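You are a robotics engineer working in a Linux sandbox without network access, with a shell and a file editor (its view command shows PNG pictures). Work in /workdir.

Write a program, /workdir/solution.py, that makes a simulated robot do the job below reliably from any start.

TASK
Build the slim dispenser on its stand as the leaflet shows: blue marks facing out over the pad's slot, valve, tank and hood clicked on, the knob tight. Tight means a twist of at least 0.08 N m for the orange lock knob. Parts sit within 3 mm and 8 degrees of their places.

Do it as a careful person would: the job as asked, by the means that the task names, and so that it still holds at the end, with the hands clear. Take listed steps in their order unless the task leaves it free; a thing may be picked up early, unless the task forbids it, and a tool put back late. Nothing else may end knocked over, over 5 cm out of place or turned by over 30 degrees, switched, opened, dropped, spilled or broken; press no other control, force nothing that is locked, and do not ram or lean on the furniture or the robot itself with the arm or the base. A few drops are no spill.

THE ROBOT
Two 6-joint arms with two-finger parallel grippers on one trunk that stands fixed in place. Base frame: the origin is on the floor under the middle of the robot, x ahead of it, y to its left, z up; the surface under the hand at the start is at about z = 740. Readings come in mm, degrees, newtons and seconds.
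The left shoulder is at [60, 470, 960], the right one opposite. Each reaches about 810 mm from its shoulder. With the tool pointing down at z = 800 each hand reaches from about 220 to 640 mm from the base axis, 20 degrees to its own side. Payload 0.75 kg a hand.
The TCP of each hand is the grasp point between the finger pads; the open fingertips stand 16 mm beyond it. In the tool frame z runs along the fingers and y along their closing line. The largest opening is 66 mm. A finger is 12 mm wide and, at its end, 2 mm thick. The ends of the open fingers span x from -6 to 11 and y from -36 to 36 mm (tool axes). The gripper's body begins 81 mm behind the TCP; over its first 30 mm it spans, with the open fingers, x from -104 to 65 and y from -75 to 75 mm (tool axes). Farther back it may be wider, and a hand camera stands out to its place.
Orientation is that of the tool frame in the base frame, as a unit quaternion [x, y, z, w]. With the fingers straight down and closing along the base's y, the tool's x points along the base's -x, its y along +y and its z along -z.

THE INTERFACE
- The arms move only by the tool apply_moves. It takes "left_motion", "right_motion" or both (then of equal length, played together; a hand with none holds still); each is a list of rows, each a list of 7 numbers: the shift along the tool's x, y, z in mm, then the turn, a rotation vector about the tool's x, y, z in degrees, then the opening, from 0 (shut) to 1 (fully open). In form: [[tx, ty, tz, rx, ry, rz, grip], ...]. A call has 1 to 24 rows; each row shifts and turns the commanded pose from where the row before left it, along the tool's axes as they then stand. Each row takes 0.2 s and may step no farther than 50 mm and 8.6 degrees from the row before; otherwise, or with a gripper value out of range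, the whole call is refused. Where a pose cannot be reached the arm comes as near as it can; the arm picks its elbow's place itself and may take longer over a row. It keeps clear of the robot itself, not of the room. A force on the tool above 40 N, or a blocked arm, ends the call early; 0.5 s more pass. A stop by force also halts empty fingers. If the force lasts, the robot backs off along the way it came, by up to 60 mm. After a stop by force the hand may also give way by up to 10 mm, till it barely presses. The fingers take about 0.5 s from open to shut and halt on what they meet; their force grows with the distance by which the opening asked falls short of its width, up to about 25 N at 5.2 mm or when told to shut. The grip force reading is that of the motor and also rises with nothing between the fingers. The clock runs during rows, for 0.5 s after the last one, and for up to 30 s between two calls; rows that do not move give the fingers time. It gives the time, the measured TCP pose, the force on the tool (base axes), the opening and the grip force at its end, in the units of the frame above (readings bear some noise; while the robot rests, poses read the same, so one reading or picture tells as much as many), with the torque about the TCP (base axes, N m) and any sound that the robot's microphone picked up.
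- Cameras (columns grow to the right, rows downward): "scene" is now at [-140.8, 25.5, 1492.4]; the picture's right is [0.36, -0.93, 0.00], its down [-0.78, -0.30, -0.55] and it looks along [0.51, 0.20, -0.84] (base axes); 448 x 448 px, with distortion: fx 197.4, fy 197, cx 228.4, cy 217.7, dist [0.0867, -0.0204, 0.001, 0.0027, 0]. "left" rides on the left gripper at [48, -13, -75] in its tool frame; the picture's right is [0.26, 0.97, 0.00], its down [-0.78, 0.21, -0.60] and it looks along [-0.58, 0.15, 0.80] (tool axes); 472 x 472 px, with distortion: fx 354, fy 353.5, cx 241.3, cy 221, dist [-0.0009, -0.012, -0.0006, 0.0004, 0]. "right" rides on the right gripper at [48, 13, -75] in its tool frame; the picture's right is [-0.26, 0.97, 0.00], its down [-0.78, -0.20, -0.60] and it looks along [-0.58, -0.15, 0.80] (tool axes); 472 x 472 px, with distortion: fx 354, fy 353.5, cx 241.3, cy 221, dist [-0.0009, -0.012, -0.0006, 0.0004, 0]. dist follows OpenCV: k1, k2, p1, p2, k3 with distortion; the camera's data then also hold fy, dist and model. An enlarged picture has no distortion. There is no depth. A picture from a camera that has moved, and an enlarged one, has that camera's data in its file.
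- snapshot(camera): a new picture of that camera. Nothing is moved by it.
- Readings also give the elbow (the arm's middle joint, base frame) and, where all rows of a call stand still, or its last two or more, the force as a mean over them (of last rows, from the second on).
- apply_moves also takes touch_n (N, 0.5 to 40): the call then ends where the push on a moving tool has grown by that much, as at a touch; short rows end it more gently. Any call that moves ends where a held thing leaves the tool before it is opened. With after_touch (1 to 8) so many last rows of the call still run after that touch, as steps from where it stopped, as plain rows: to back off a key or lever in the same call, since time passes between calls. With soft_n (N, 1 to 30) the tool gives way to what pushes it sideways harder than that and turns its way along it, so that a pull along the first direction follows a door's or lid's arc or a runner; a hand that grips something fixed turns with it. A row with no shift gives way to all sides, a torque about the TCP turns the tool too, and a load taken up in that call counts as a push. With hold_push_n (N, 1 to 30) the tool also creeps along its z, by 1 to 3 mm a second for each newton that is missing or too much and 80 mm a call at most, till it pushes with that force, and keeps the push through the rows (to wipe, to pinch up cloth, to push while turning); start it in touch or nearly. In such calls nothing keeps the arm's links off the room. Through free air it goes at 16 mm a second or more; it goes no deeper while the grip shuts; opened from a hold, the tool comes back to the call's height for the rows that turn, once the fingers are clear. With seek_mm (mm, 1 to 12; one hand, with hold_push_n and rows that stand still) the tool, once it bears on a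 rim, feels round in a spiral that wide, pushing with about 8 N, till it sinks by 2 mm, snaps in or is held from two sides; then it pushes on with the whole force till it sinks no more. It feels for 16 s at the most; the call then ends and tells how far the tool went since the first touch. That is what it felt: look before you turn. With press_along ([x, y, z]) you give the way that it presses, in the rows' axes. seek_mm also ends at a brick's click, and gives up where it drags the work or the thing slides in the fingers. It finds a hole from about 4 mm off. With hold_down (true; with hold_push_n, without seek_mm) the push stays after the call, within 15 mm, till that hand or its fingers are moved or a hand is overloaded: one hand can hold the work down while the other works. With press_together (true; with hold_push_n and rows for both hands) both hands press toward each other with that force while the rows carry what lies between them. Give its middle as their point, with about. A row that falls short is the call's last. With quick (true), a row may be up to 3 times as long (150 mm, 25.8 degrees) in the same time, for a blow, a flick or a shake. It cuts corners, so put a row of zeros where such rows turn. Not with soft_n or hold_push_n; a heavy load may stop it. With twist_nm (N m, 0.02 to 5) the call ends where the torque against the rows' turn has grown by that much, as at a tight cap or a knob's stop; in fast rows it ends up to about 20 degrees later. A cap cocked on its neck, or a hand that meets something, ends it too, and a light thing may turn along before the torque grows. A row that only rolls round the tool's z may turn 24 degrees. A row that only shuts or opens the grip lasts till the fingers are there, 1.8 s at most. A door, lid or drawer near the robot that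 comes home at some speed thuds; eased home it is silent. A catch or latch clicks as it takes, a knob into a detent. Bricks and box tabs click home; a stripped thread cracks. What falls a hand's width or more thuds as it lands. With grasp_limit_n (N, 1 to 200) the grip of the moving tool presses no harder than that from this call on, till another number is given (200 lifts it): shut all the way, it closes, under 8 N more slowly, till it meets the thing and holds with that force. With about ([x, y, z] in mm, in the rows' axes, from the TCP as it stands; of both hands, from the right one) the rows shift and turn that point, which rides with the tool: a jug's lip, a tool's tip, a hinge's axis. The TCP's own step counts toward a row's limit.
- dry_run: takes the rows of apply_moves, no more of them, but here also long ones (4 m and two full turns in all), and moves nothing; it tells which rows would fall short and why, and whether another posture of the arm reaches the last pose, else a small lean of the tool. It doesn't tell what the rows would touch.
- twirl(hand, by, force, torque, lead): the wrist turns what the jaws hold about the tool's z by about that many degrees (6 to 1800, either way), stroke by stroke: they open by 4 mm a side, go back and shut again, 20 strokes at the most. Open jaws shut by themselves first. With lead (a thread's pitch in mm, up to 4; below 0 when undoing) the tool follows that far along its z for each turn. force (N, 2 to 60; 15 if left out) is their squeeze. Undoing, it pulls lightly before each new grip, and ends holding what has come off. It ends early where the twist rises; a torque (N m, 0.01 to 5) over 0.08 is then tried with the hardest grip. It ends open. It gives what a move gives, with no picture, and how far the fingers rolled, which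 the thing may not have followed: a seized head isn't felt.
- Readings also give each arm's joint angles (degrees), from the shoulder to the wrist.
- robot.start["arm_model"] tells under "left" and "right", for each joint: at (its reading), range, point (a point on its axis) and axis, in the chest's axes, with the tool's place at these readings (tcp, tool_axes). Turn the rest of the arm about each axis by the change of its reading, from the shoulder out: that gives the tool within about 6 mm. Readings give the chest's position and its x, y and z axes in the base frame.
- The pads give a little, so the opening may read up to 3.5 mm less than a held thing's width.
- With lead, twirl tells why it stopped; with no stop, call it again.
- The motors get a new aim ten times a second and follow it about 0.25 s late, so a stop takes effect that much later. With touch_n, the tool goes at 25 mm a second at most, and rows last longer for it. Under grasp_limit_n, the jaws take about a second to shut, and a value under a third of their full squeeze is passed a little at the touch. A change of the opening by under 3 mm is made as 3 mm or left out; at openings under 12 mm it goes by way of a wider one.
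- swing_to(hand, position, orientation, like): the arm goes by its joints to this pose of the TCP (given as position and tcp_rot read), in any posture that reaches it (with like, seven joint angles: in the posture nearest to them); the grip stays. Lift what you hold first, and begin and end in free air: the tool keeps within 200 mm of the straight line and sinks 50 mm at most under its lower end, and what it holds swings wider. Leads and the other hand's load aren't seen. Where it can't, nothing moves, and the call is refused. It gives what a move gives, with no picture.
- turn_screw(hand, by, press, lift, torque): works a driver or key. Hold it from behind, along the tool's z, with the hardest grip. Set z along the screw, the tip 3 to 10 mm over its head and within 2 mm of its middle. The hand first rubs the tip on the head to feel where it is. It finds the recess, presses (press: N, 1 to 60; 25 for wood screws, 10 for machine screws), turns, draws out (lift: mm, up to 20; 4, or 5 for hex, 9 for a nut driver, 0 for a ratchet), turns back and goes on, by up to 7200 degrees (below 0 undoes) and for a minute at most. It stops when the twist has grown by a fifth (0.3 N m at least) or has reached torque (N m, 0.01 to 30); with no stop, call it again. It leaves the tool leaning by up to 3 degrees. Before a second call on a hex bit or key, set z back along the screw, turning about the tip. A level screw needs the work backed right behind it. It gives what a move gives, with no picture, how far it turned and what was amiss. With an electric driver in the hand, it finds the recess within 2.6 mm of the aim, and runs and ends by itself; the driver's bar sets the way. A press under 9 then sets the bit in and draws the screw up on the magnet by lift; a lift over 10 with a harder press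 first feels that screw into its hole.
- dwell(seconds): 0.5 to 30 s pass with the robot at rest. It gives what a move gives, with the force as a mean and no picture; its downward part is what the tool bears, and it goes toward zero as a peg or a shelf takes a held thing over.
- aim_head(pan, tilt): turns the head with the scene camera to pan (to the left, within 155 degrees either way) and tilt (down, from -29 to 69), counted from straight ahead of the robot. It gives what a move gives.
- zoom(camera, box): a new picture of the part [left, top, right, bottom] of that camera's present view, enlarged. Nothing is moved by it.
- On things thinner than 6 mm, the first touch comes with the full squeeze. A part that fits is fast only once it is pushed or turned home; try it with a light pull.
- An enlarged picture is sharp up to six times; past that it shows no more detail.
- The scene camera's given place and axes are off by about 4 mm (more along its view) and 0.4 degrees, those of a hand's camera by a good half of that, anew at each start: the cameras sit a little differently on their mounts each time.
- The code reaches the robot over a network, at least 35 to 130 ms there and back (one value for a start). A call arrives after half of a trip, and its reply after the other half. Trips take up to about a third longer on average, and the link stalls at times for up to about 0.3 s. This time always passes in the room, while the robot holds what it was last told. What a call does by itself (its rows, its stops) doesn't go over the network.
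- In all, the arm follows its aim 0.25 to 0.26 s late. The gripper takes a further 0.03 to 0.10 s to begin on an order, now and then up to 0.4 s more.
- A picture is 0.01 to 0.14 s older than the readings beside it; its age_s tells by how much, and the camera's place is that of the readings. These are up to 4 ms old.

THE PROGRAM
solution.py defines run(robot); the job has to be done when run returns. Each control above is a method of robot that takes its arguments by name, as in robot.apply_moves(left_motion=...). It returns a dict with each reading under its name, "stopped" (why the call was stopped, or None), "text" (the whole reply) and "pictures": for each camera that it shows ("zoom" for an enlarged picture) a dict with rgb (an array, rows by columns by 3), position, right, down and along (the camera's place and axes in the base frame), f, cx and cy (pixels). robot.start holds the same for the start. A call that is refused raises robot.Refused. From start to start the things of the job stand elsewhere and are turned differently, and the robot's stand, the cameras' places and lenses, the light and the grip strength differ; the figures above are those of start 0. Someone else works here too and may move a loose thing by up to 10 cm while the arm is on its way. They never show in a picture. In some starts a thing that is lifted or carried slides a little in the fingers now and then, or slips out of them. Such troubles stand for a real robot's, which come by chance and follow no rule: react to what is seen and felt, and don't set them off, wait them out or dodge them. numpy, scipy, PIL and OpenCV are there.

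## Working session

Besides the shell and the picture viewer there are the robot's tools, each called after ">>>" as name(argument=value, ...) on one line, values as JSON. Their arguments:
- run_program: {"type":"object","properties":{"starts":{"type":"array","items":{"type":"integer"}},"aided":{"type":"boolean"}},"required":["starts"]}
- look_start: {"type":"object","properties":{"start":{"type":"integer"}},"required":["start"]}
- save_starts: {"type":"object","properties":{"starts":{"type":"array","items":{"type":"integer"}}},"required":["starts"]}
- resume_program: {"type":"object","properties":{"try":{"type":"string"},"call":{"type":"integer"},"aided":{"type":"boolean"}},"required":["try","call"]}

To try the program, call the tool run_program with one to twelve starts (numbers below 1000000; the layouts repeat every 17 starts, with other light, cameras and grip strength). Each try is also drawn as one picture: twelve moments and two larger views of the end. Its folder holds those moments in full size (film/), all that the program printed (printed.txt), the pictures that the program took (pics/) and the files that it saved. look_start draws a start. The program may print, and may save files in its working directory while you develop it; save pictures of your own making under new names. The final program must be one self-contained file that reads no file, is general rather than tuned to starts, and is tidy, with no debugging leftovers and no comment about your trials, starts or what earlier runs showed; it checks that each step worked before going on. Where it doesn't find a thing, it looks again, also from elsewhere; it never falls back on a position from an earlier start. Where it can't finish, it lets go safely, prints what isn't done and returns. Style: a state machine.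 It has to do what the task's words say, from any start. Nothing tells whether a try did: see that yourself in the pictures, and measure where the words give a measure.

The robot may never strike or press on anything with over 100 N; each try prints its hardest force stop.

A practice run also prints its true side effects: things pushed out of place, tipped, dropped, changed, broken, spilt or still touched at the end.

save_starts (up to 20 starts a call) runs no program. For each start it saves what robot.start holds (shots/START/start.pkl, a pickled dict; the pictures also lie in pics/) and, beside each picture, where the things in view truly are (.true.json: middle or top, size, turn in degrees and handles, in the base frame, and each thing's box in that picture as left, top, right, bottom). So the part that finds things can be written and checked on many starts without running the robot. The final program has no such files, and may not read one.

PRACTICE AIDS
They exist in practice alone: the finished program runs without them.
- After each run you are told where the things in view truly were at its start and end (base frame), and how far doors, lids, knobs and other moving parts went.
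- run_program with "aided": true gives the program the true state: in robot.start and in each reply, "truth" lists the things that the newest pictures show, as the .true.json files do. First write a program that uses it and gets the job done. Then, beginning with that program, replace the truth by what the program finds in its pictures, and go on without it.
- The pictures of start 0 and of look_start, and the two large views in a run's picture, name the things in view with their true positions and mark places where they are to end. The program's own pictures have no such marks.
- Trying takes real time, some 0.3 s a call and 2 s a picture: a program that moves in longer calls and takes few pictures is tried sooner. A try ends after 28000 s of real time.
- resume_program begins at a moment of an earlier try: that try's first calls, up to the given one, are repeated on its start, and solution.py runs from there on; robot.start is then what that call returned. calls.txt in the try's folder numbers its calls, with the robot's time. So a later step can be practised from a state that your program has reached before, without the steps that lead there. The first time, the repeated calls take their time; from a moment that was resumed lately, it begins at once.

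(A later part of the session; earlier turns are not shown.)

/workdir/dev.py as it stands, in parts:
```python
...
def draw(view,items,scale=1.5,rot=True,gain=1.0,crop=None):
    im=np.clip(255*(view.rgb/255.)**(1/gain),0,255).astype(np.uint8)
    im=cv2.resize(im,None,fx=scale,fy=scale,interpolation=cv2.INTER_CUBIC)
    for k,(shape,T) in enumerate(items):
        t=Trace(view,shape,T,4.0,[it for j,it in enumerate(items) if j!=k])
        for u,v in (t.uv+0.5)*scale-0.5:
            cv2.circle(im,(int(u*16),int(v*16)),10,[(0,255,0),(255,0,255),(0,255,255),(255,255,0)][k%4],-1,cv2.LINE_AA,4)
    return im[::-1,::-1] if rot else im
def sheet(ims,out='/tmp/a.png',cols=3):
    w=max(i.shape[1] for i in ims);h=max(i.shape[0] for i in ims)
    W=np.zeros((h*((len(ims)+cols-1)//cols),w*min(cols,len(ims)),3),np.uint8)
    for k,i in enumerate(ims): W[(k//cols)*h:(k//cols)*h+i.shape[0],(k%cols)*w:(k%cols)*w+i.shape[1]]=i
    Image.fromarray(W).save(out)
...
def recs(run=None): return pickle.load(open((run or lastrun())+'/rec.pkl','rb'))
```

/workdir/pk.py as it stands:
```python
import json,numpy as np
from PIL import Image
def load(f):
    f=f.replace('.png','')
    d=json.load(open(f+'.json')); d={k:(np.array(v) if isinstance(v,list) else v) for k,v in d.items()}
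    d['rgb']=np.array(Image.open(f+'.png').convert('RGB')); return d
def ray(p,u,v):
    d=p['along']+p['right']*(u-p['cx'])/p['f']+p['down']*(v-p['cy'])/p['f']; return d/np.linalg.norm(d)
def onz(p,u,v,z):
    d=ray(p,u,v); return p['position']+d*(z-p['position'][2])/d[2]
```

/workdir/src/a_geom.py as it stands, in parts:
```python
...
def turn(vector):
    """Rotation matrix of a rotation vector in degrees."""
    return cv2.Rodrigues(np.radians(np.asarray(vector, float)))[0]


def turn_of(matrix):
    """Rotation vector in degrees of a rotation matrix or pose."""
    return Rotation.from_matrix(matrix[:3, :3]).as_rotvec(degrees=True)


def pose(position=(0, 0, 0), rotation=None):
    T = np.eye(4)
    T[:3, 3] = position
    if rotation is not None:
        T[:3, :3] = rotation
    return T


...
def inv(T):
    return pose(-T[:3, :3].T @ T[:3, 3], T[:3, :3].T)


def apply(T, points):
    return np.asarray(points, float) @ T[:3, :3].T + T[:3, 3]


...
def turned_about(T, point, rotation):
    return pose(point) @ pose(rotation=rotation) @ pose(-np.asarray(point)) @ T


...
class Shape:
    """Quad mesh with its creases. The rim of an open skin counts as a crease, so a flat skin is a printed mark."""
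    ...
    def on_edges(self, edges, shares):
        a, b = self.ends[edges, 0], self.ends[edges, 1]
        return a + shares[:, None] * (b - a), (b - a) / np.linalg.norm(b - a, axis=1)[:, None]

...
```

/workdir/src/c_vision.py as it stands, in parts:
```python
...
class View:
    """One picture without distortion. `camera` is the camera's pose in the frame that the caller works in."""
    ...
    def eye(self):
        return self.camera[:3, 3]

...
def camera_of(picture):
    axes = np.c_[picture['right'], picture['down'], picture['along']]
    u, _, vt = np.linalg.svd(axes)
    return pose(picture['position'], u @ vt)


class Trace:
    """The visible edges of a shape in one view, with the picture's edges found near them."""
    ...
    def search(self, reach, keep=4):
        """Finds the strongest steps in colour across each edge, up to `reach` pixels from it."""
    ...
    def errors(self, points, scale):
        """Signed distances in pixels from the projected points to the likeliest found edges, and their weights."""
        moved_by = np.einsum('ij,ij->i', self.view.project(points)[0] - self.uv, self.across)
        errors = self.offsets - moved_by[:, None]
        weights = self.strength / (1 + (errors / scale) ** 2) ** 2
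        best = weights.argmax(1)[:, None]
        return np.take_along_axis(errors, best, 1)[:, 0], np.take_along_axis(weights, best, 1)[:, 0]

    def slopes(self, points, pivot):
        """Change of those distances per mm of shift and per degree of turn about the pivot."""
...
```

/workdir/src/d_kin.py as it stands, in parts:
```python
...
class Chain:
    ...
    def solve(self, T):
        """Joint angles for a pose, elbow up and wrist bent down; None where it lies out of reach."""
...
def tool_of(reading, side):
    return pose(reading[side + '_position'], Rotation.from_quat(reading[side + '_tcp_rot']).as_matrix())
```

>>> run_program(starts=[27,28,29,30,31,32,33], aided=true)

```text
start 27: the program ran to its end; ended at 16 s after 20 calls; force stops 0; side effects: none; picture: runs/010_start27/film.png
truly, at the start (base frame, mm): white nozzle middle [342.0, -18.0, 749.0], turned -72.0 degrees; blue pump middle [325.0, -200.0, 784.0], turned -90.0 degrees; grey push pad middle [435.0, -155.0, 775.0], turned -90.0 degrees; yellow strainer middle [303.0, -2.0, 758.0], turned -166.0 degrees; red valve middle [325.0, -250.0, 776.0], turned -90.0 degrees; dispenser tank body middle [429.0, 86.0, 768.0], turned 3.0 degrees; tank hood middle [327.0, 317.0, 757.0], turned -164.0 degrees; orange lock knob middle [320.0, 105.0, 747.0], turned 150.0 degrees; dispenser leaflet middle [621.0, -13.0, 873.0], turned -90.0 degrees; light switch rocker middle [785.0, -150.0, 1193.0], turned to 7.0 degrees (shut -7.0, open 7.0)
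truly, at the end (base frame, mm): white nozzle middle [342.0, -18.0, 749.0], turned -72.0 degrees; blue pump middle [325.0, -200.0, 784.0], turned -90.0 degrees; grey push pad middle [435.0, -155.0, 775.0], turned -90.0 degrees; yellow strainer middle [303.0, -2.0, 758.0], turned -166.0 degrees; red valve middle [325.0, -250.0, 776.0], turned -90.0 degrees; dispenser tank body middle [429.0, 86.0, 768.0], turned 3.0 degrees; tank hood middle [327.0, 317.0, 757.0], turned -164.0 degrees; orange lock knob middle [320.0, 105.0, 747.0], turned 150.0 degrees; chrome push cap middle [440.0, 640.0, 861.0], turned -90.0 degrees; blue cartridge middle [400.0, 470.0, 772.0], turned -90.0 degrees; push tap leaflet middle [639.0, 640.0, 873.0], turned -90.0 degrees
truly, parts that move: light switch rocker turns from -7 (shut) to 7 (open) degrees: 7 at the start, 7 to 7 on the way, 7 at the end
left go [380. 260. 930.] [-0.7 -1.7 -0.6 -0.4  0.3  0.2] [-0.7 -1.7 -0.6 -0.4  0.3  0.2] 
left go [ 290.  470. 1050.] [ 0.6  1.1  0.1 -0.1 -0.1  0.2] [ 0.6  1.1  0.1 -0.1 -0.1  0.2] 
right go [ 380. -260.  930.] [-1.4  0.7 -1.4  0.  -0.1 -0.6] [-1.4  0.7 -1.4  0.  -0.1 -0.6] 
right go [ 290. -470. 1050.] [-2.3 -0.8  3.3  0.5 -0.5  0.1] [-2.3 -0.8  3.3  0.5 -0.5  0.1] 
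994.8 687.8 416.5 [-127.7    8.2 1504.1] [ 0.6667  0.0697 -0.742 ]
986.2 246.1 415.2 [-127.7    8.2 1504.1] [ 0.6667  0.0697 -0.742 ]
995.7 -194.6 416.4 [-127.7    8.2 1504.1] [ 0.6667  0.0697 -0.742 ]
1000.9 690.1 -30.6 [-127.7    8.2 1504.1] [ 0.6667  0.0697 -0.742 ]
986.2 246.1 -28.3 [-127.7    8.2 1504.1] [ 0.6667  0.0697 -0.742 ]
1001.8 -196.3 -30.6 [-127.7    8.2 1504.1] [ 0.6667  0.0697 -0.742 ]

start 28: the program ran to its end; ended at 15 s after 20 calls; force stops 0; side effects: none; picture: runs/010_start28/film.png
truly, at the start (base frame, mm): white nozzle middle [545.0, -143.0, 760.0], turned 88.0 degrees; blue pump middle [375.0, -250.0, 784.0], turned -90.0 degrees; grey push pad middle [485.0, -205.0, 775.0], turned -90.0 degrees; yellow strainer middle [405.0, -155.0, 758.0], turned -65.0 degrees; red valve middle [375.0, -300.0, 776.0], turned -90.0 degrees; dispenser tank body middle [341.0, 50.0, 768.0], turned -78.0 degrees; tank hood middle [573.0, 224.0, 757.0], turned 52.0 degrees; orange lock knob middle [477.0, 91.0, 747.0], turned -106.0 degrees; dispenser leaflet middle [689.0, -60.0, 873.0], turned -90.0 degrees; blue cartridge middle [450.0, 420.0, 772.0], turned -90.0 degrees
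truly, at the end (base frame, mm): white nozzle middle [545.0, -143.0, 760.0], turned 88.0 degrees; blue pump middle [375.0, -250.0, 784.0], turned -90.0 degrees; grey push pad middle [485.0, -205.0, 775.0], turned -90.0 degrees; yellow strainer middle [405.0, -155.0, 758.0], turned -65.0 degrees; red valve middle [375.0, -300.0, 776.0], turned -90.0 degrees; dispenser tank body middle [341.0, 50.0, 768.0], turned -78.0 degrees; tank hood middle [573.0, 224.0, 757.0], turned 52.0 degrees; orange lock knob middle [477.0, 91.0, 747.0], turned -106.0 degrees; chrome push cap middle [490.0, 590.0, 861.0], turned -90.0 degrees; blue cartridge middle [450.0, 420.0, 772.0], turned -90.0 degrees
left go [380. 260. 930.] [ 0.8 -1.2 -0.7 -0.3  0.2  0.5] [ 0.8 -1.2 -0.7 -0.3  0.2  0.5] 
left go [ 290.  470. 1050.] [-2.1  1.  -1.6 -0.5 -0.2  0. ] [-2.1  1.  -1.6 -0.5 -0.2  0. ] 
right go [ 380. -260.  930.] [ 0.9 -0.1 -2.3 -0.   0.6 -0.3] [ 0.9 -0.1 -2.3 -0.   0.6 -0.3] 
right go [ 290. -470. 1050.] [-3.9 -0.7  2.6  0.5 -0.6 -0.2] [-3.9 -0.7  2.6  0.5 -0.6 -0.2] 
942.0 687.9 416.4 [-127.8    8.4 1504. ] [ 0.666   0.0702 -0.7426]
931.4 246.1 414.8 [-127.8    8.4 1504. ] [ 0.666   0.0702 -0.7426]
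942.0 -193.9 416.4 [-127.8    8.4 1504. ] [ 0.666   0.0702 -0.7426]
947.8 690.1 -30.7 [-127.8    8.4 1504. ] [ 0.666   0.0702 -0.7426]
931.4 246.1 -27.9 [-127.8    8.4 1504. ] [ 0.666   0.0702 -0.7426]
948.6 -196.3 -30.7 [-127.8    8.4 1504. ] [ 0.666   0.0702 -0.7426]

start 29: the program ran to its end; ended at 14 s after 20 calls; force stops 0; side effects: none; picture: runs/010_start29/film.png
truly, at the start (base frame, mm): white nozzle middle [385.0, 29.0, 760.0], turned -54.0 degrees; blue pump middle [375.0, -100.0, 784.0], turned -90.0 degrees; grey push pad middle [485.0, -55.0, 775.0], turned -90.0 degrees; yellow strainer middle [293.0, 82.0, 758.0], turned -106.0 degrees; red valve middle [375.0, -150.0, 776.0], turned -90.0 degrees; dispenser tank body middle [467.0, 187.0, 768.0], turned 12.0 degrees; tank hood middle [325.0, 230.0, 757.0], turned -51.0 degrees; orange lock knob middle [448.0, 282.0, 747.0], turned -150.0 degrees; dispenser leaflet middle [695.0, 79.0, 873.0], turned -89.0 degrees
truly, at the end (base frame, mm): white nozzle middle [385.0, 29.0, 760.0], turned -54.0 degrees; blue pump middle [375.0, -100.0, 784.0], turned -90.0 degrees; grey push pad middle [485.0, -55.0, 775.0], turned -90.0 degrees; yellow strainer middle [293.0, 82.0, 758.0], turned -106.0 degrees; red valve middle [375.0, -150.0, 776.0], turned -90.0 degrees; dispenser tank body middle [467.0, 187.0, 768.0], turned 12.0 degrees; tank hood middle [325.0, 230.0, 757.0], turned -51.0 degrees; orange lock knob middle [448.0, 282.0, 747.0], turned -150.0 degrees; blue cartridge middle [450.0, 570.0, 772.0], turned -90.0 degrees
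left go [380. 260. 930.] [-0.5 -0.6  0.1 -0.2  0.3  0.2] [-0.5 -0.6  0.1 -0.2  0.3  0.2] 
left go [ 290.  470. 1050.] [-2.3  0.9 -1.3 -0.3  0.   0. ] [-2.3  0.9 -1.3 -0.3  0.   0. ] 
right go [ 380. -260.  930.] [-1.   2.3 -0.6  0.7  0.5 -0.3] [-1.   2.3 -0.6  0.7  0.5 -0.3] 
right go [ 290. -470. 1050.] [-2.7 -1.9  0.3  0.6 -0.3 -0.2] [-2.7 -1.9  0.3  0.6 -0.3 -0.2] 
882.4 687.1 416.3 [-126.9    8.3 1502.8] [ 0.6649  0.0692 -0.7437]
871.0 246.1 414.4 [-126.9    8.3 1502.8] [ 0.6649  0.0692 -0.7437]
883.1 -193.5 416.3 [-126.9    8.3 1502.8] [ 0.6649  0.0692 -0.7437]
888.6 689.6 -30.7 [-126.9    8.3 1502.8] [ 0.6649  0.0692 -0.7437]
871.0 246.1 -27.2 [-126.9    8.3 1502.8] [ 0.6649  0.0692 -0.7437]
888.6 -195.2 -30.3 [-126.9    8.3 1502.8] [ 0.6649  0.0692 -0.7437]

start 30: the program ran to its end; ended at 15 s after 20 calls; force stops 0; side effects: none; picture: runs/010_start30/film.png
truly, at the start (base frame, mm): white nozzle middle [401.0, 98.0, 760.0], turned 37.0 degrees; blue pump middle [375.0, -250.0, 784.0], turned -90.0 degrees; grey push pad middle [485.0, -205.0, 775.0], turned -90.0 degrees; yellow strainer middle [327.0, 112.0, 758.0], turned 143.0 degrees; red valve middle [375.0, -300.0, 776.0], turned -90.0 degrees; dispenser tank body middle [509.0, 171.0, 768.0], turned -54.0 degrees; tank hood middle [324.0, 209.0, 757.0], turned 133.0 degrees; orange lock knob middle [496.0, 45.0, 747.0], turned 81.0 degrees; dispenser leaflet middle [689.0, -60.0, 873.0], turned -90.0 degrees; blue cartridge middle [450.0, 420.0, 772.0], turned -90.0 degrees
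truly, at the end (base frame, mm): white nozzle middle [401.0, 98.0, 760.0], turned 37.0 degrees; blue pump middle [375.0, -250.0, 784.0], turned -90.0 degrees; grey push pad middle [485.0, -205.0, 775.0], turned -90.0 degrees; yellow strainer middle [327.0, 112.0, 758.0], turned 143.0 degrees; red valve middle [375.0, -300.0, 776.0], turned -90.0 degrees; dispenser tank body middle [509.0, 171.0, 768.0], turned -54.0 degrees; tank hood middle [324.0, 209.0, 757.0], turned 133.0 degrees; orange lock knob middle [496.0, 45.0, 747.0], turned 81.0 degrees; chrome push cap middle [490.0, 590.0, 861.0], turned -90.0 degrees; blue cartridge middle [450.0, 420.0, 772.0], turned -90.0 degrees
left go [380. 260. 930.] [-0.3 -0.5 -0.5 -0.3  0.2  0.5] [-0.3 -0.5 -0.5 -0.3  0.2  0.5] 
left go [ 290.  470. 1050.] [-2.   0.4 -0.3 -0.5 -0.5  0.2] [-2.   0.4 -0.3 -0.5 -0.5  0.2] 
right go [ 380. -260.  930.] [-0.3  0.2 -1.5 -0.2  0.4 -0.2] [-0.3  0.2 -1.5 -0.2  0.4 -0.2] 
right go [ 290. -470. 1050.] [-1.7  0.9  1.   0.7 -0.3 -0.1] [-1.7  0.9  1.   0.7 -0.3 -0.1] 
1027.7 688.0 416.1 [-127.8    8.3 1504. ] [ 0.6657  0.0695 -0.743 ]
1018.9 246.0 415.0 [-127.8    8.3 1504. ] [ 0.6657  0.0695 -0.743 ]
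1028.6 -194.6 416.1 [-127.8    8.3 1504. ] [ 0.6657  0.0695 -0.743 ]
1034.0 690.2 -30.5 [-127.8    8.3 1504. ] [ 0.6657  0.0695 -0.743 ]
1018.9 246.0 -28.3 [-127.8    8.3 1504. ] [ 0.6657  0.0695 -0.743 ]
1034.9 -196.6 -30.6 [-127.8    8.3 1504. ] [ 0.6657  0.0695 -0.743 ]

start 31: the program ran to its end; ended at 14 s after 20 calls; force stops 0; side effects: none; picture: runs/010_start31/film.png
truly, at the start (base frame, mm): white nozzle middle [383.0, 85.0, 760.0], turned -67.0 degrees; blue pump middle [375.0, -150.0, 784.0], turned -90.0 degrees; grey push pad middle [485.0, -105.0, 775.0], turned -90.0 degrees; yellow strainer middle [376.0, 188.0, 758.0], turned 66.0 degrees; red valve middle [375.0, -200.0, 776.0], turned -90.0 degrees; dispenser tank body middle [501.0, 142.0, 768.0], turned 159.0 degrees; tank hood middle [426.0, 355.0, 757.0], turned 118.0 degrees; orange lock knob middle [480.0, 260.0, 747.0], turned 73.0 degrees; dispenser leaflet middle [689.0, 40.0, 873.0], turned -90.0 degrees
truly, at the end (base frame, mm): white nozzle middle [383.0, 85.0, 760.0], turned -67.0 degrees; blue pump middle [375.0, -150.0, 784.0], turned -90.0 degrees; grey push pad middle [485.0, -105.0, 775.0], turned -90.0 degrees; yellow strainer middle [376.0, 188.0, 758.0], turned 66.0 degrees; red valve middle [375.0, -200.0, 776.0], turned -90.0 degrees; dispenser tank body middle [501.0, 142.0, 768.0], turned 159.0 degrees; tank hood middle [426.0, 355.0, 757.0], turned 118.0 degrees; orange lock knob middle [480.0, 260.0, 747.0], turned 73.0 degrees; blue cartridge middle [450.0, 520.0, 772.0], turned -90.0 degrees
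left go [380. 260. 930.] [-0.6  0.7 -1.8 -0.2  0.3  0.2] [-0.6  0.7 -1.8 -0.2  0.3  0.2] 
left go [ 290.  470. 1050.] [-0.9  0.2  1.4 -0.1 -0.6  0.2] [-0.9  0.2  1.4 -0.1 -0.6  0.2] 
right go [ 380. -260.  930.] [ 0.1 -0.3  0.   0.2  0.1 -0.3] [ 0.1 -0.3  0.   0.2  0.1 -0.3] 
right go [ 290. -470. 1050.] [-0.8 -1.9 -0.5  0.7 -0.2  0. ] [-0.8 -1.9 -0.5  0.7 -0.2  0. ] 
949.4 687.7 416.4 [-127.9    8.3 1503.8] [ 0.6645  0.07   -0.744 ]
939.6 246.1 414.9 [-127.9    8.3 1503.8] [ 0.6645  0.07   -0.744 ]
950.2 -194.3 416.4 [-127.9    8.3 1503.8] [ 0.6645  0.07   -0.744 ]
955.2 689.9 -30.7 [-127.9    8.3 1503.8] [ 0.6645  0.07   -0.744 ]
939.6 246.1 -27.9 [-127.9    8.3 1503.8] [ 0.6645  0.07   -0.744 ]
956.0 -196.1 -30.7 [-127.9    8.3 1503.8] [ 0.6645  0.07   -0.744 ]

start 32: the program ran to its end; ended at 13 s after 20 calls; force stops 0; side effects: none; picture: runs/010_start32/film.png
truly, at the start (base frame, mm): white nozzle middle [420.0, -96.0, 760.0], turned 105.0 degrees; blue pump middle [375.0, -150.0, 784.0], turned -90.0 degrees; grey push pad middle [485.0, -105.0, 775.0], turned -90.0 degrees; yellow strainer middle [370.0, 196.0, 758.0], turned -91.0 degrees; red valve middle [375.0, -200.0, 776.0], turned -90.0 degrees; dispenser tank body middle [332.0, 41.0, 768.0], turned 60.0 degrees; tank hood middle [663.0, 275.0, 757.0], turned 18.0 degrees; orange lock knob middle [453.0, 245.0, 747.0], turned -69.0 degrees; dispenser leaflet middle [668.0, -1.0, 873.0], turned -86.0 degrees; blue cartridge middle [450.0, 520.0, 772.0], turned -90.0 degrees
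truly, at the end (base frame, mm): white nozzle middle [420.0, -96.0, 760.0], turned 105.0 degrees; blue pump middle [375.0, -150.0, 784.0], turned -90.0 degrees; grey push pad middle [485.0, -105.0, 775.0], turned -90.0 degrees; yellow strainer middle [370.0, 196.0, 758.0], turned -91.0 degrees; red valve middle [375.0, -200.0, 776.0], turned -90.0 degrees; dispenser tank body middle [332.0, 41.0, 768.0], turned 60.0 degrees; tank hood middle [663.0, 275.0, 757.0], turned 18.0 degrees; orange lock knob middle [453.0, 245.0, 747.0], turned -69.0 degrees; blue cartridge middle [450.0, 520.0, 772.0], turned -90.0 degrees
left go [380. 260. 930.] [-2.2 -2.6 -1.3 -0.3 -0.1  0.2] [-2.2 -2.6 -1.3 -0.3 -0.1  0.2] 
left go [ 290.  470. 1050.] [-2.4  1.4 -0.8 -0.6 -0.1  0.2] [-2.4  1.4 -0.8 -0.6 -0.1  0.2] 
right go [ 380. -260.  930.] [-0.1 -0.5 -1.9  0.1  0.3 -0.3] [-0.1 -0.5 -1.9  0.1  0.3 -0.3] 
right go [ 290. -470. 1050.] [-0.5 -0.2  2.5  0.8 -0.1  0.1] [-0.5 -0.2  2.5  0.8 -0.1  0.1] 
1118.1 688.5 416.2 [-127.8    8.2 1504. ] [ 0.6659  0.0694 -0.7428]
1110.3 246.1 415.5 [-127.8    8.2 1504. ] [ 0.6659  0.0694 -0.7428]
1119.0 -195.1 416.2 [-127.8    8.2 1504. ] [ 0.6659  0.0694 -0.7428]
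1123.9 690.4 -30.7 [-127.8    8.2 1504. ] [ 0.6659  0.0694 -0.7428]
1110.3 246.1 -28.8 [-127.8    8.2 1504. ] [ 0.6659  0.0694 -0.7428]
1124.9 -197.0 -30.7 [-127.8    8.2 1504. ] [ 0.6659  0.0694 -0.7428]

start 33: the program ran to its end; ended at 15 s after 20 calls; force stops 0; side effects: none; picture: runs/010_start33/film.png
truly, at the start (base frame, mm): white nozzle middle [315.0, -231.0, 760.0], turned -178.0 degrees; blue pump middle [375.0, -150.0, 784.0], turned -90.0 degrees; grey push pad middle [485.0, -105.0, 775.0], turned -90.0 degrees; yellow strainer middle [386.0, 269.0, 758.0], turned 108.0 degrees; red valve middle [375.0, -200.0, 776.0], turned -90.0 degrees; dispenser tank body middle [341.0, 92.0, 768.0], turned -71.0 degrees; tank hood middle [587.0, 337.0, 757.0], turned 4.0 degrees; orange lock knob middle [448.0, 133.0, 747.0], turned 141.0 degrees; dispenser leaflet middle [659.0, 33.0, 873.0], turned -98.0 degrees
truly, at the end (base frame, mm): white nozzle middle [315.0, -231.0, 760.0], turned -178.0 degrees; blue pump middle [375.0, -150.0, 784.0], turned -90.0 degrees; grey push pad middle [485.0, -105.0, 775.0], turned -90.0 degrees; yellow strainer middle [386.0, 269.0, 758.0], turned 108.0 degrees; red valve middle [375.0, -200.0, 776.0], turned -90.0 degrees; dispenser tank body middle [341.0, 92.0, 768.0], turned -71.0 degrees; tank hood middle [587.0, 337.0, 757.0], turned 4.0 degrees; orange lock knob middle [448.0, 133.0, 747.0], turned 141.0 degrees; blue cartridge middle [450.0, 520.0, 772.0], turned -90.0 degrees
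left go [380. 260. 930.] [-0.8 -0.4 -1.  -0.4  0.2  0.3] [-0.8 -0.4 -1.  -0.4  0.2  0.3] 
left go [ 290.  470. 1050.] [ 0.4  0.9  0.  -0.3 -0.5  0. ] [ 0.4  0.9  0.  -0.3 -0.5  0. ] 
right go [ 380. -260.  930.] [-0.5  1.8  0.2  0.3 -0.3 -0.2] [-0.5  1.8  0.2  0.3 -0.3 -0.2] 
right go [ 290. -470. 1050.] [-0.2  0.3 -0.7  0.7 -0.3  0. ] [-0.2  0.3 -0.7  0.7 -0.3  0. ] 
1065.8 688.4 416.1 [-127.7    8.3 1504. ] [ 0.6663  0.0693 -0.7425]
1057.5 245.8 415.3 [-127.7    8.3 1504. ] [ 0.6663  0.0693 -0.7425]
1066.8 -195.1 416.1 [-127.7    8.3 1504. ] [ 0.6663  0.0693 -0.7425]
1071.5 690.2 -30.8 [-127.7    8.3 1504. ] [ 0.6663  0.0693 -0.7425]
1057.5 245.8 -28.7 [-127.7    8.3 1504. ] [ 0.6663  0.0693 -0.7425]
1072.4 -196.7 -30.8 [-127.7    8.3 1504. ] [ 0.6663  0.0693 -0.7425]
```

```bash
ls /workdir/runs
```

```text
002_start4
003_start4
004_start4
005_start4
006_start4
007_start4
008_start17
008_start18
009_start19
009_start20
009_start21
009_start22
009_start23
009_start24
009_start25
009_start26
010_start27
010_start28
010_start29
010_start30
010_start31
010_start32
010_start33
```

```bash
cd /workdir
cat > t.py <<'EOF'
from dev import *
def mosaic(tiles):
    f=np.mean([t['f'] for t in tiles]); lo=np.min([-np.array([t['cx'],t['cy']])/t['f'] for t in tiles],0)*f; hi=np.max([(447-np.array([t['cx'],t['cy']]))/t['f'] for t in tiles],0)*f
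    size=tuple((hi-lo).astype(int)); out=np.zeros((size[1],size[0],3),np.uint8)
    for t in tiles:
        s=f/t['f']; M=np.array([[s,0,-s*t['cx']-lo[0]],[0,s,-s*t['cy']-lo[1]]])
        cv2.warpAffine(t['rgb'],M,size,out,cv2.INTER_LINEAR,cv2.BORDER_TRANSPARENT)
    return {**tiles[0],'rgb':out,'f':f,'cx':-lo[0],'cy':-lo[1]}
R={int(r.split('start')[1]):recs(r) for r in glob.glob('runs/00[89]*')+glob.glob('runs/010*')}
if __name__=='__main__':
    sheet([cv2.resize(mosaic(R[s]['tiles'])['rgb'],None,fx=.5,fy=.5,interpolation=cv2.INTER_AREA) for s in (17,18,20,22,24,27,28,32,33)])
EOF
python t.py
```

```text
(no output)
```

View /tmp/a.png

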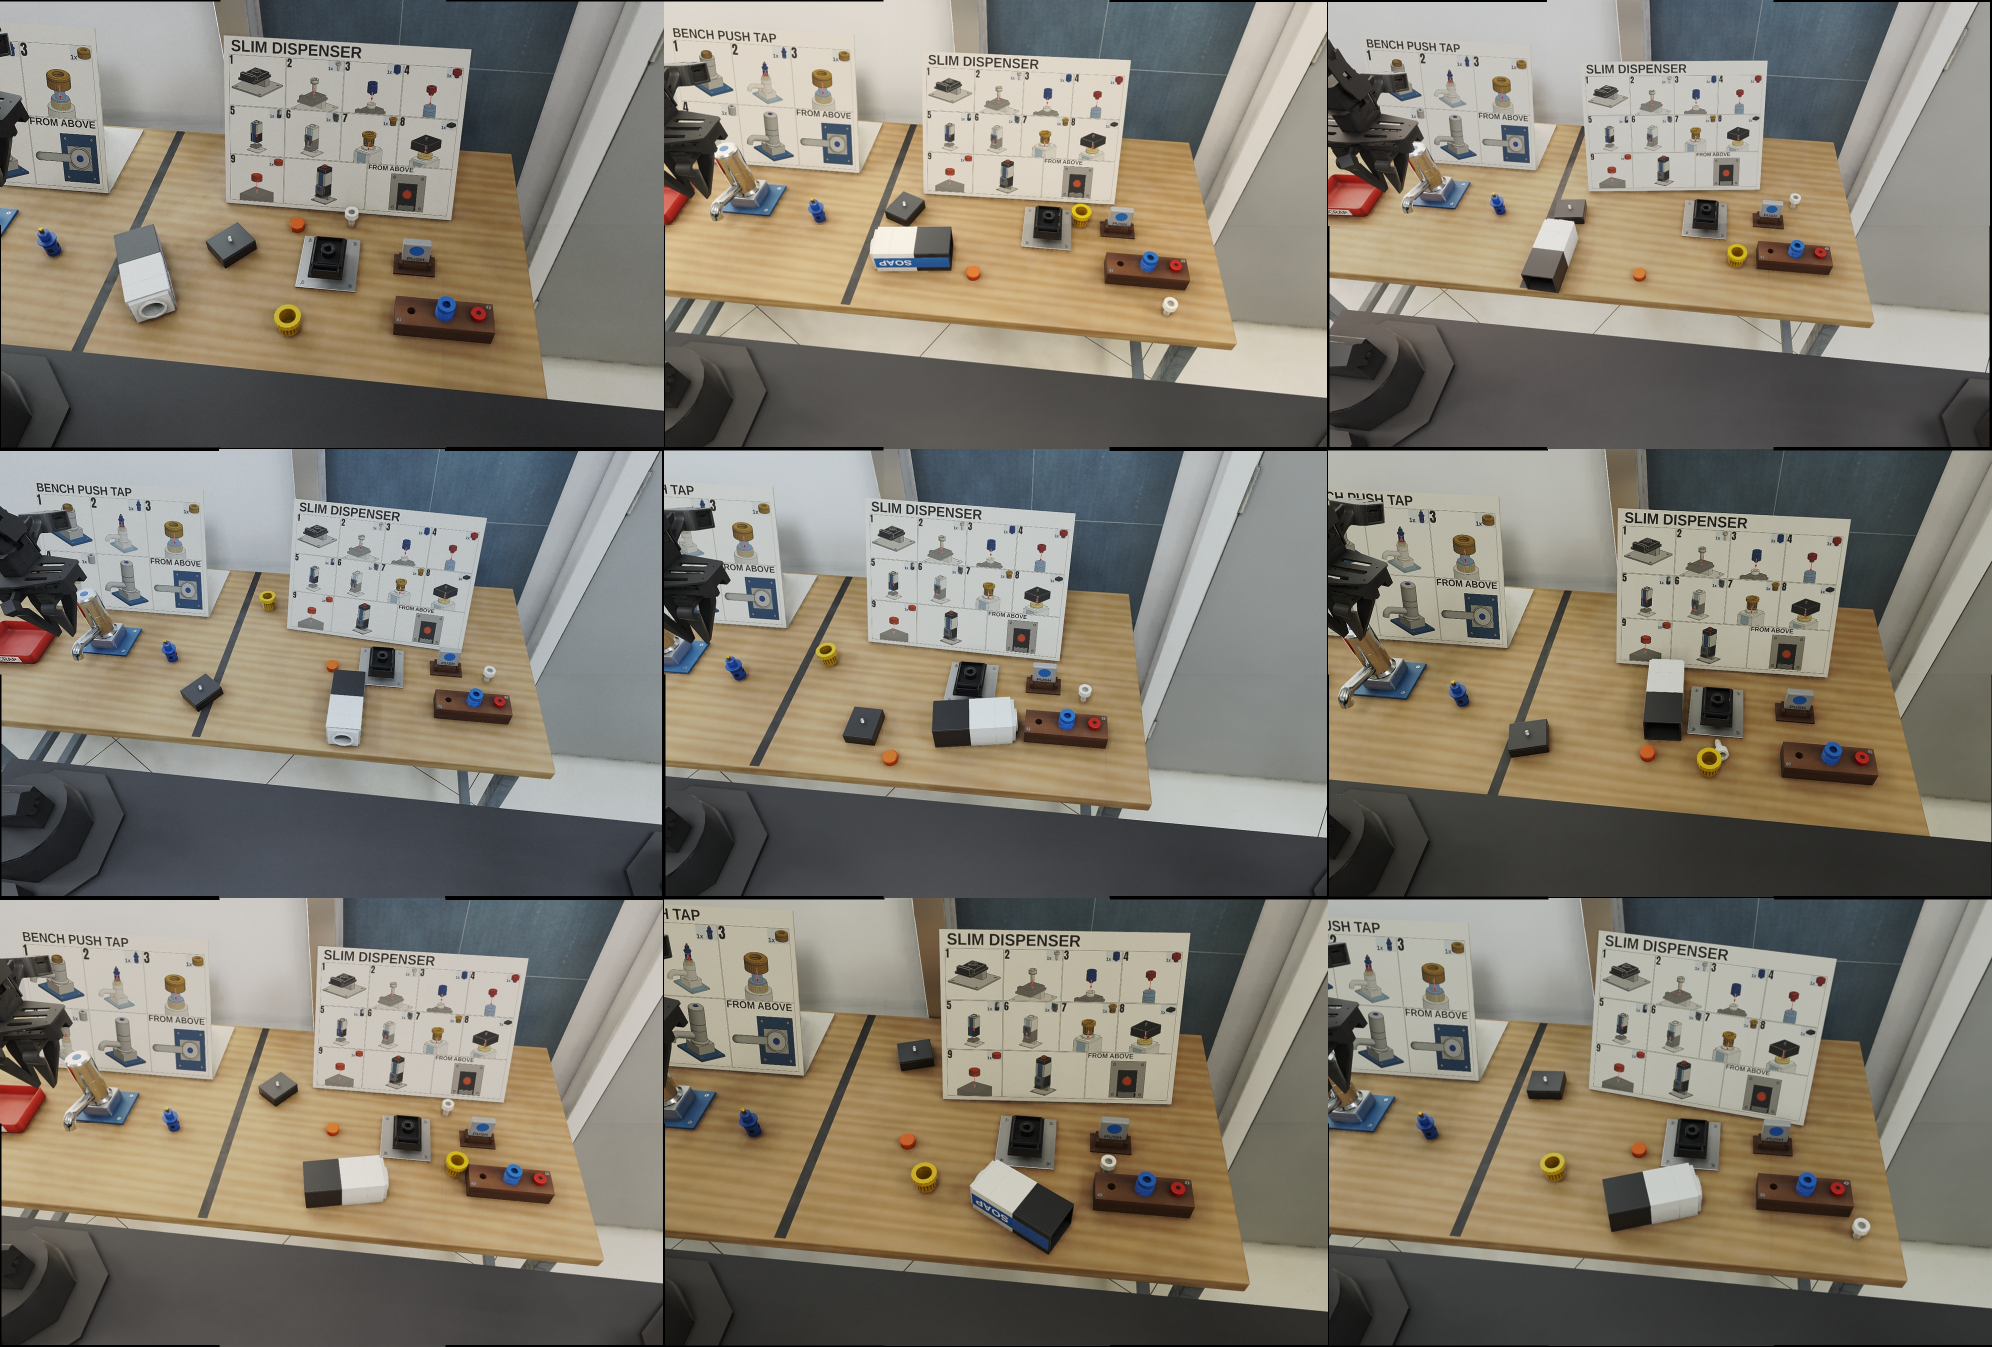

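```bash
cd /workdir; mv t.py surv.py; cat > t.py <<'EOF'
from surv import *
ims=[]
for s in (17,18):
    for h,z,rd in R[s]['fingers'][:3]:
        ims.append(cv2.resize(np.clip(255*(z['rgb']/255.)**0.55,0,255).astype(np.uint8),None,fx=1.3,fy=1.3,interpolation=cv2.INTER_CUBIC))
sheet(ims)
EOF
python t.py; ls runs/004_start4/pics/*.png | tail -12
```

```text
runs/004_start4/pics/026_scene.png
runs/004_start4/pics/027_zoom.png
runs/004_start4/pics/028_zoom.png
runs/004_start4/pics/029_zoom.png
runs/004_start4/pics/033_scene.png
runs/004_start4/pics/034_zoom.png
runs/004_start4/pics/035_zoom.png
runs/004_start4/pics/036_zoom.png
runs/004_start4/pics/040_right.png
runs/004_start4/pics/041_zoom.png
runs/004_start4/pics/044_right.png
runs/004_start4/pics/045_zoom.png
```

View /tmp/a.png

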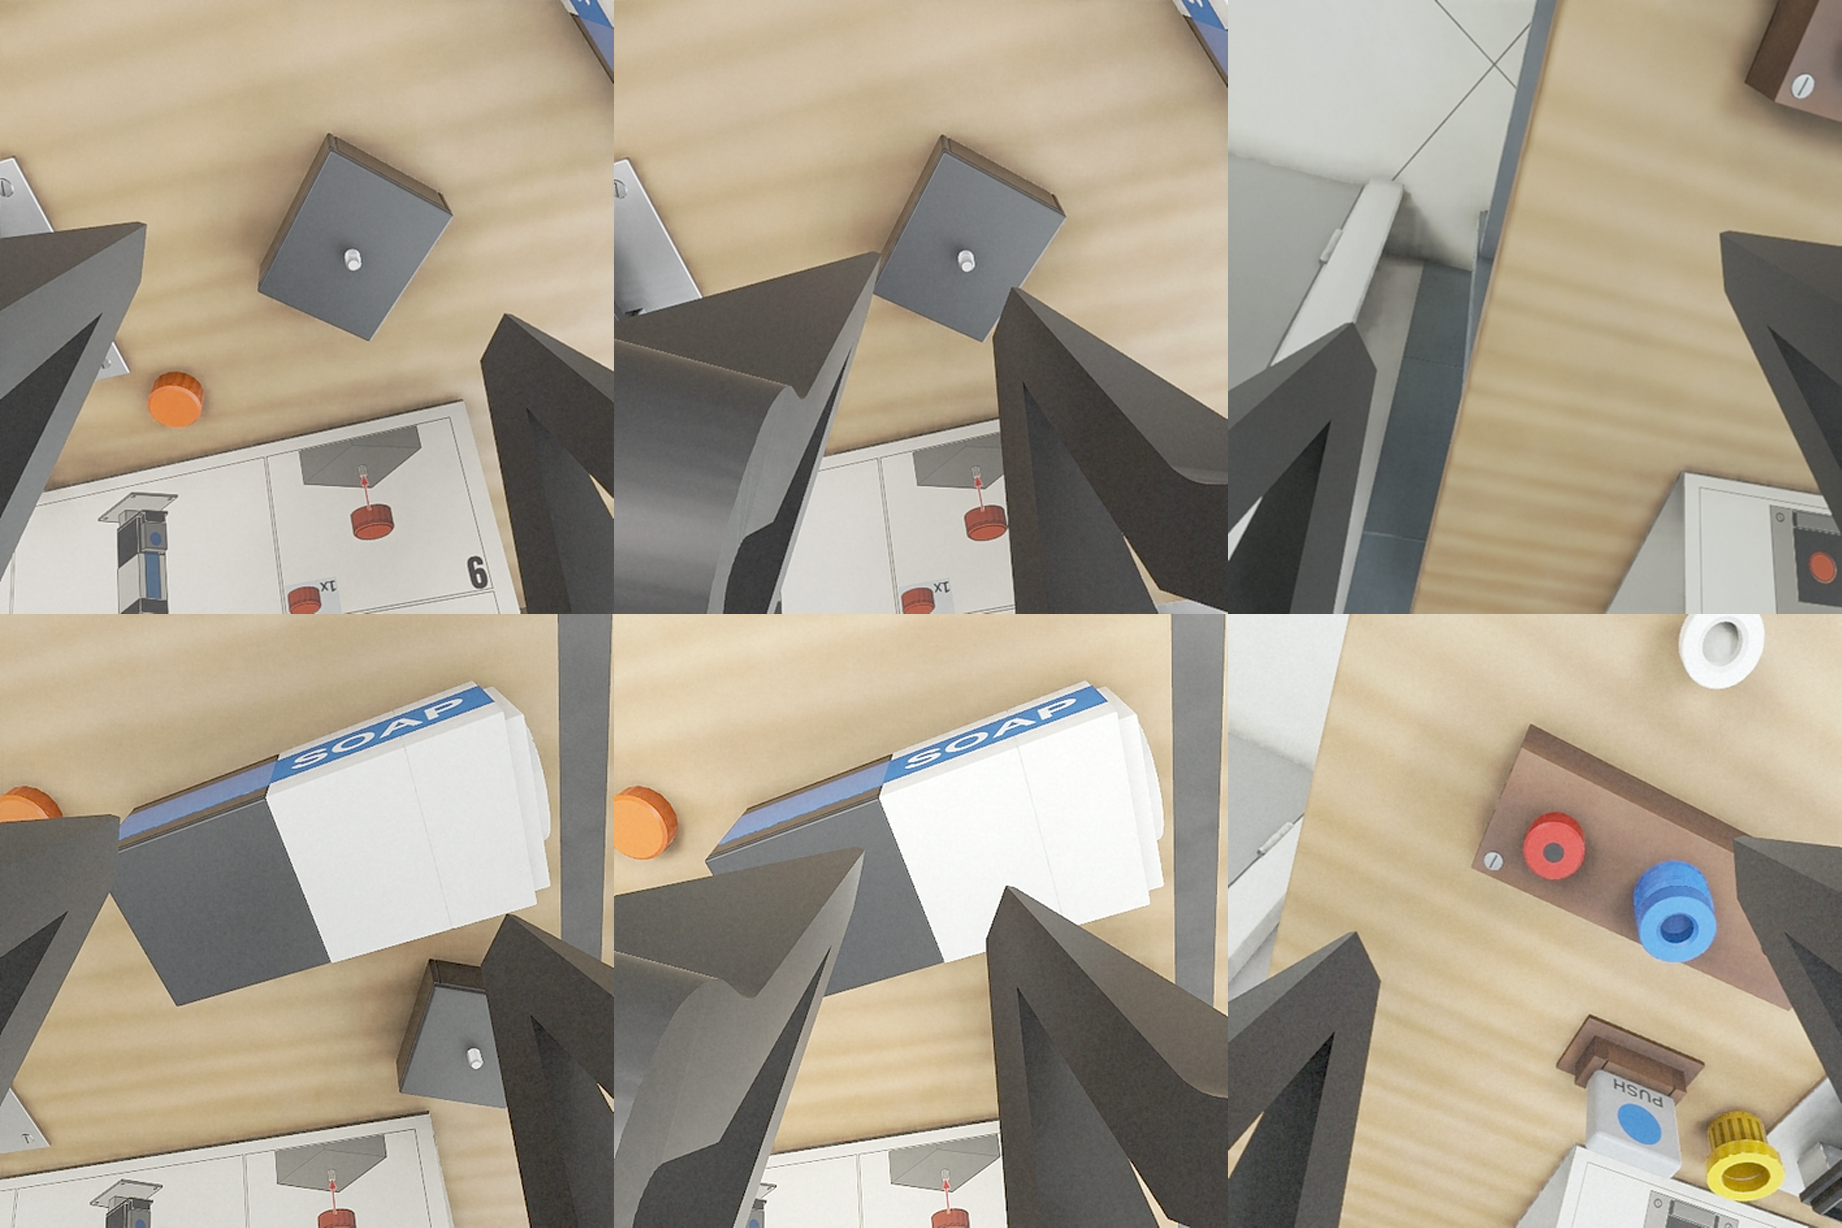

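```bash
cd /workdir; cat > m_finger2.py <<'EOF'
from surv import *
def fingers(p,w):
    g=type('P',(),p); sk=[]
    def ring(t):
        z=g.zt-t; xa=g.xa-g.sa*t; yi=w/2+g.yi+g.si*t; yo=w/2+g.yi+g.th+g.so*t
        return [(g.xb+g.sc*t,yo,z),(xa,yo,z),(xa,yi,z),(g.xb+g.sb*t,yi,z)]
    tip=np.array(ring(0)); body=np.array([ring(42),tip,tip.mean(0)+0.001*(tip-tip.mean(0))])
    Y=lambda z: w/2+g.yi+g.si*(g.zt-z)-0.05
    tri=np.array([(g.hx+g.hb*20,Y(g.hz-20),g.hz-20),(g.hx,Y(g.hz),g.hz),(g.hx-g.ha*20,Y(g.hz-20),g.hz-20)])
    mark=np.array([tri,tri.mean(0)+0.001*(tri-tri.mean(0))])
    for s in (body,mark):
        sk+= [(s,'dark'),((s*(1,-1,1))[:,::-1],'dark')]
    sh=Shape(sk); sh.usable&=sh.ends[:,:,2].max(1)>-10
    return sh
def mountview(pic,reading,h): return View(pic,inv(tool_of(reading,h))@camera_of(pic))
par=dict(zt=16.3,xa=-1.3,xb=8.5,sa=.35,sb=.21,sc=.24,yi=0.1,si=0.093,th=.5,so=.23,hx=1.9,hz=-1.5,ha=.35,hb=.2)
groups=[[(mountview(z,rd,h),rd[h+'_grip_width']) for hh,z,rd in R[s]['fingers'] if hh==h] for s in sorted(R) for h in('left','right')]
print([[w for v,w in g] for g in groups[:4]])
Ts=[np.eye(4) for g in groups]; free=[k for k in par]; n=len(free); p0=dict(par)
for reach in (24,18,14,10,8,6,4,3,2,2):
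    tr=[[Trace(v,fingers(par,w),T,3.0) for v,w in g] for g,T in zip(groups,Ts)]
    for t in sum(tr,[]): t.search(reach)
    for it in range(3):
        N=n+6*len(groups);H=np.zeros((N,N));gr=np.zeros(N); cache={}
        for i,k in enumerate(free):
            sd=0.03 if k[0]=='s' or k in('ha','hb') else 0.05 if k=='zt' else 1; H[i,i]+=1/sd**2; gr[i]+=(p0[k]-par[k])/sd**2
        sc=[]
        for j,(g,T) in enumerate(zip(groups,Ts)):
            sl=slice(n+6*j,n+6*j+6); W=np.diag([1/1.5**2]*3+[1/.15**2]*3); piv=g[0][0].eye
            H[sl,sl]+=W; gr[sl]-=W@np.r_[apply(T,piv)-piv,turn_of(T)]
            for (v,w),t in zip(g,tr[j]):
                if w not in cache: cache[w]=[fingers(par,w)]+[fingers({**par,k:par[k]+.001},w) for k in free]
                sh=cache[w]; P0=sh[0].on_edges(t.edges,t.shares)[0]; Pw=apply(T,P0)
                e,wt=t.errors(Pw,reach*.6); Jp=t.slopes(Pw,apply(T,piv)); J=np.zeros((len(Pw),N)); J[:,sl]=Jp
                for i in range(n): J[:,i]=np.einsum('ij,ij->i',Jp[:,:3],sh[i+1].on_edges(t.edges,t.shares)[0]-P0)/.001
                H+=J.T@(J*wt[:,None])/reach**2; gr+=J.T@(e*wt)/reach**2; sc.append(t.errors(Pw,2)[1].mean())
        d=np.linalg.solve(H,gr)
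        for i,k in enumerate(free): par[k]+=d[i]
        for j in range(len(groups)):
            s=d[n+6*j:n+6*j+6]; Ts[j]=pose(s[:3])@turned_about(Ts[j],apply(Ts[j],groups[j][0][0].eye),turn(s[3:]))
print({k:round(float(v),3) for k,v in par.items()}); print(np.round(sc,2))
D=np.array([np.r_[apply(T,g[0][0].eye)-g[0][0].eye,turn_of(T)] for T,g in zip(Ts,groups)]); print(D[0::2].mean(0),D[1::2].mean(0),D.std(0))
sheet([draw(v,[(fingers(par,w),Ts[j])],1.2,rot=False,gain=2) for j,(v,w) in [(0,groups[0][0]),(0,groups[0][1]),(3,groups[3][1])]])
EOF
python m_finger2.py
```

```text
[[60.1, 22.0], [60.1, 22.0], [60.1, 21.8], [60.1, 21.8]]
{'zt': 16.297, 'xa': -2.107, 'xb': 7.898, 'sa': 0.36, 'sb': 0.194, 'sc': 0.199, 'yi': -0.082, 'si': 0.102, 'th': 1.787, 'so': 0.441, 'hx': 1.749, 'hz': -1.387, 'ha': 0.358, 'hb': 0.193}
[0.82 0.87 0.86 0.88 0.77 0.83 0.86 0.75 0.77 0.8  0.45 0.82 0.76 0.77 0.73 0.84 0.81 0.88 0.78 0.81 0.81 0.9  0.88 0.85 0.76 0.85 0.86 0.86 0.73 0.86 0.22 0.21 0.68
 0.83 0.79 0.79 0.55 0.84 0.83 0.86 0.83 0.87 0.85 0.88 0.81 0.88 0.84 0.85 0.77 0.84 0.67 0.77 0.82 0.85 0.86 0.85 0.74 0.82 0.81 0.85 0.59 0.86 0.8  0.87 0.77 0.87
 0.65 0.84]
[-0.26  0.1  -0.69 -0.03 -0.04 -0.01] [ 0.06 -0.74  0.56  0.08  0.02  0.06] [2.37 1.23 2.66 0.1  0.07 0.12]
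```

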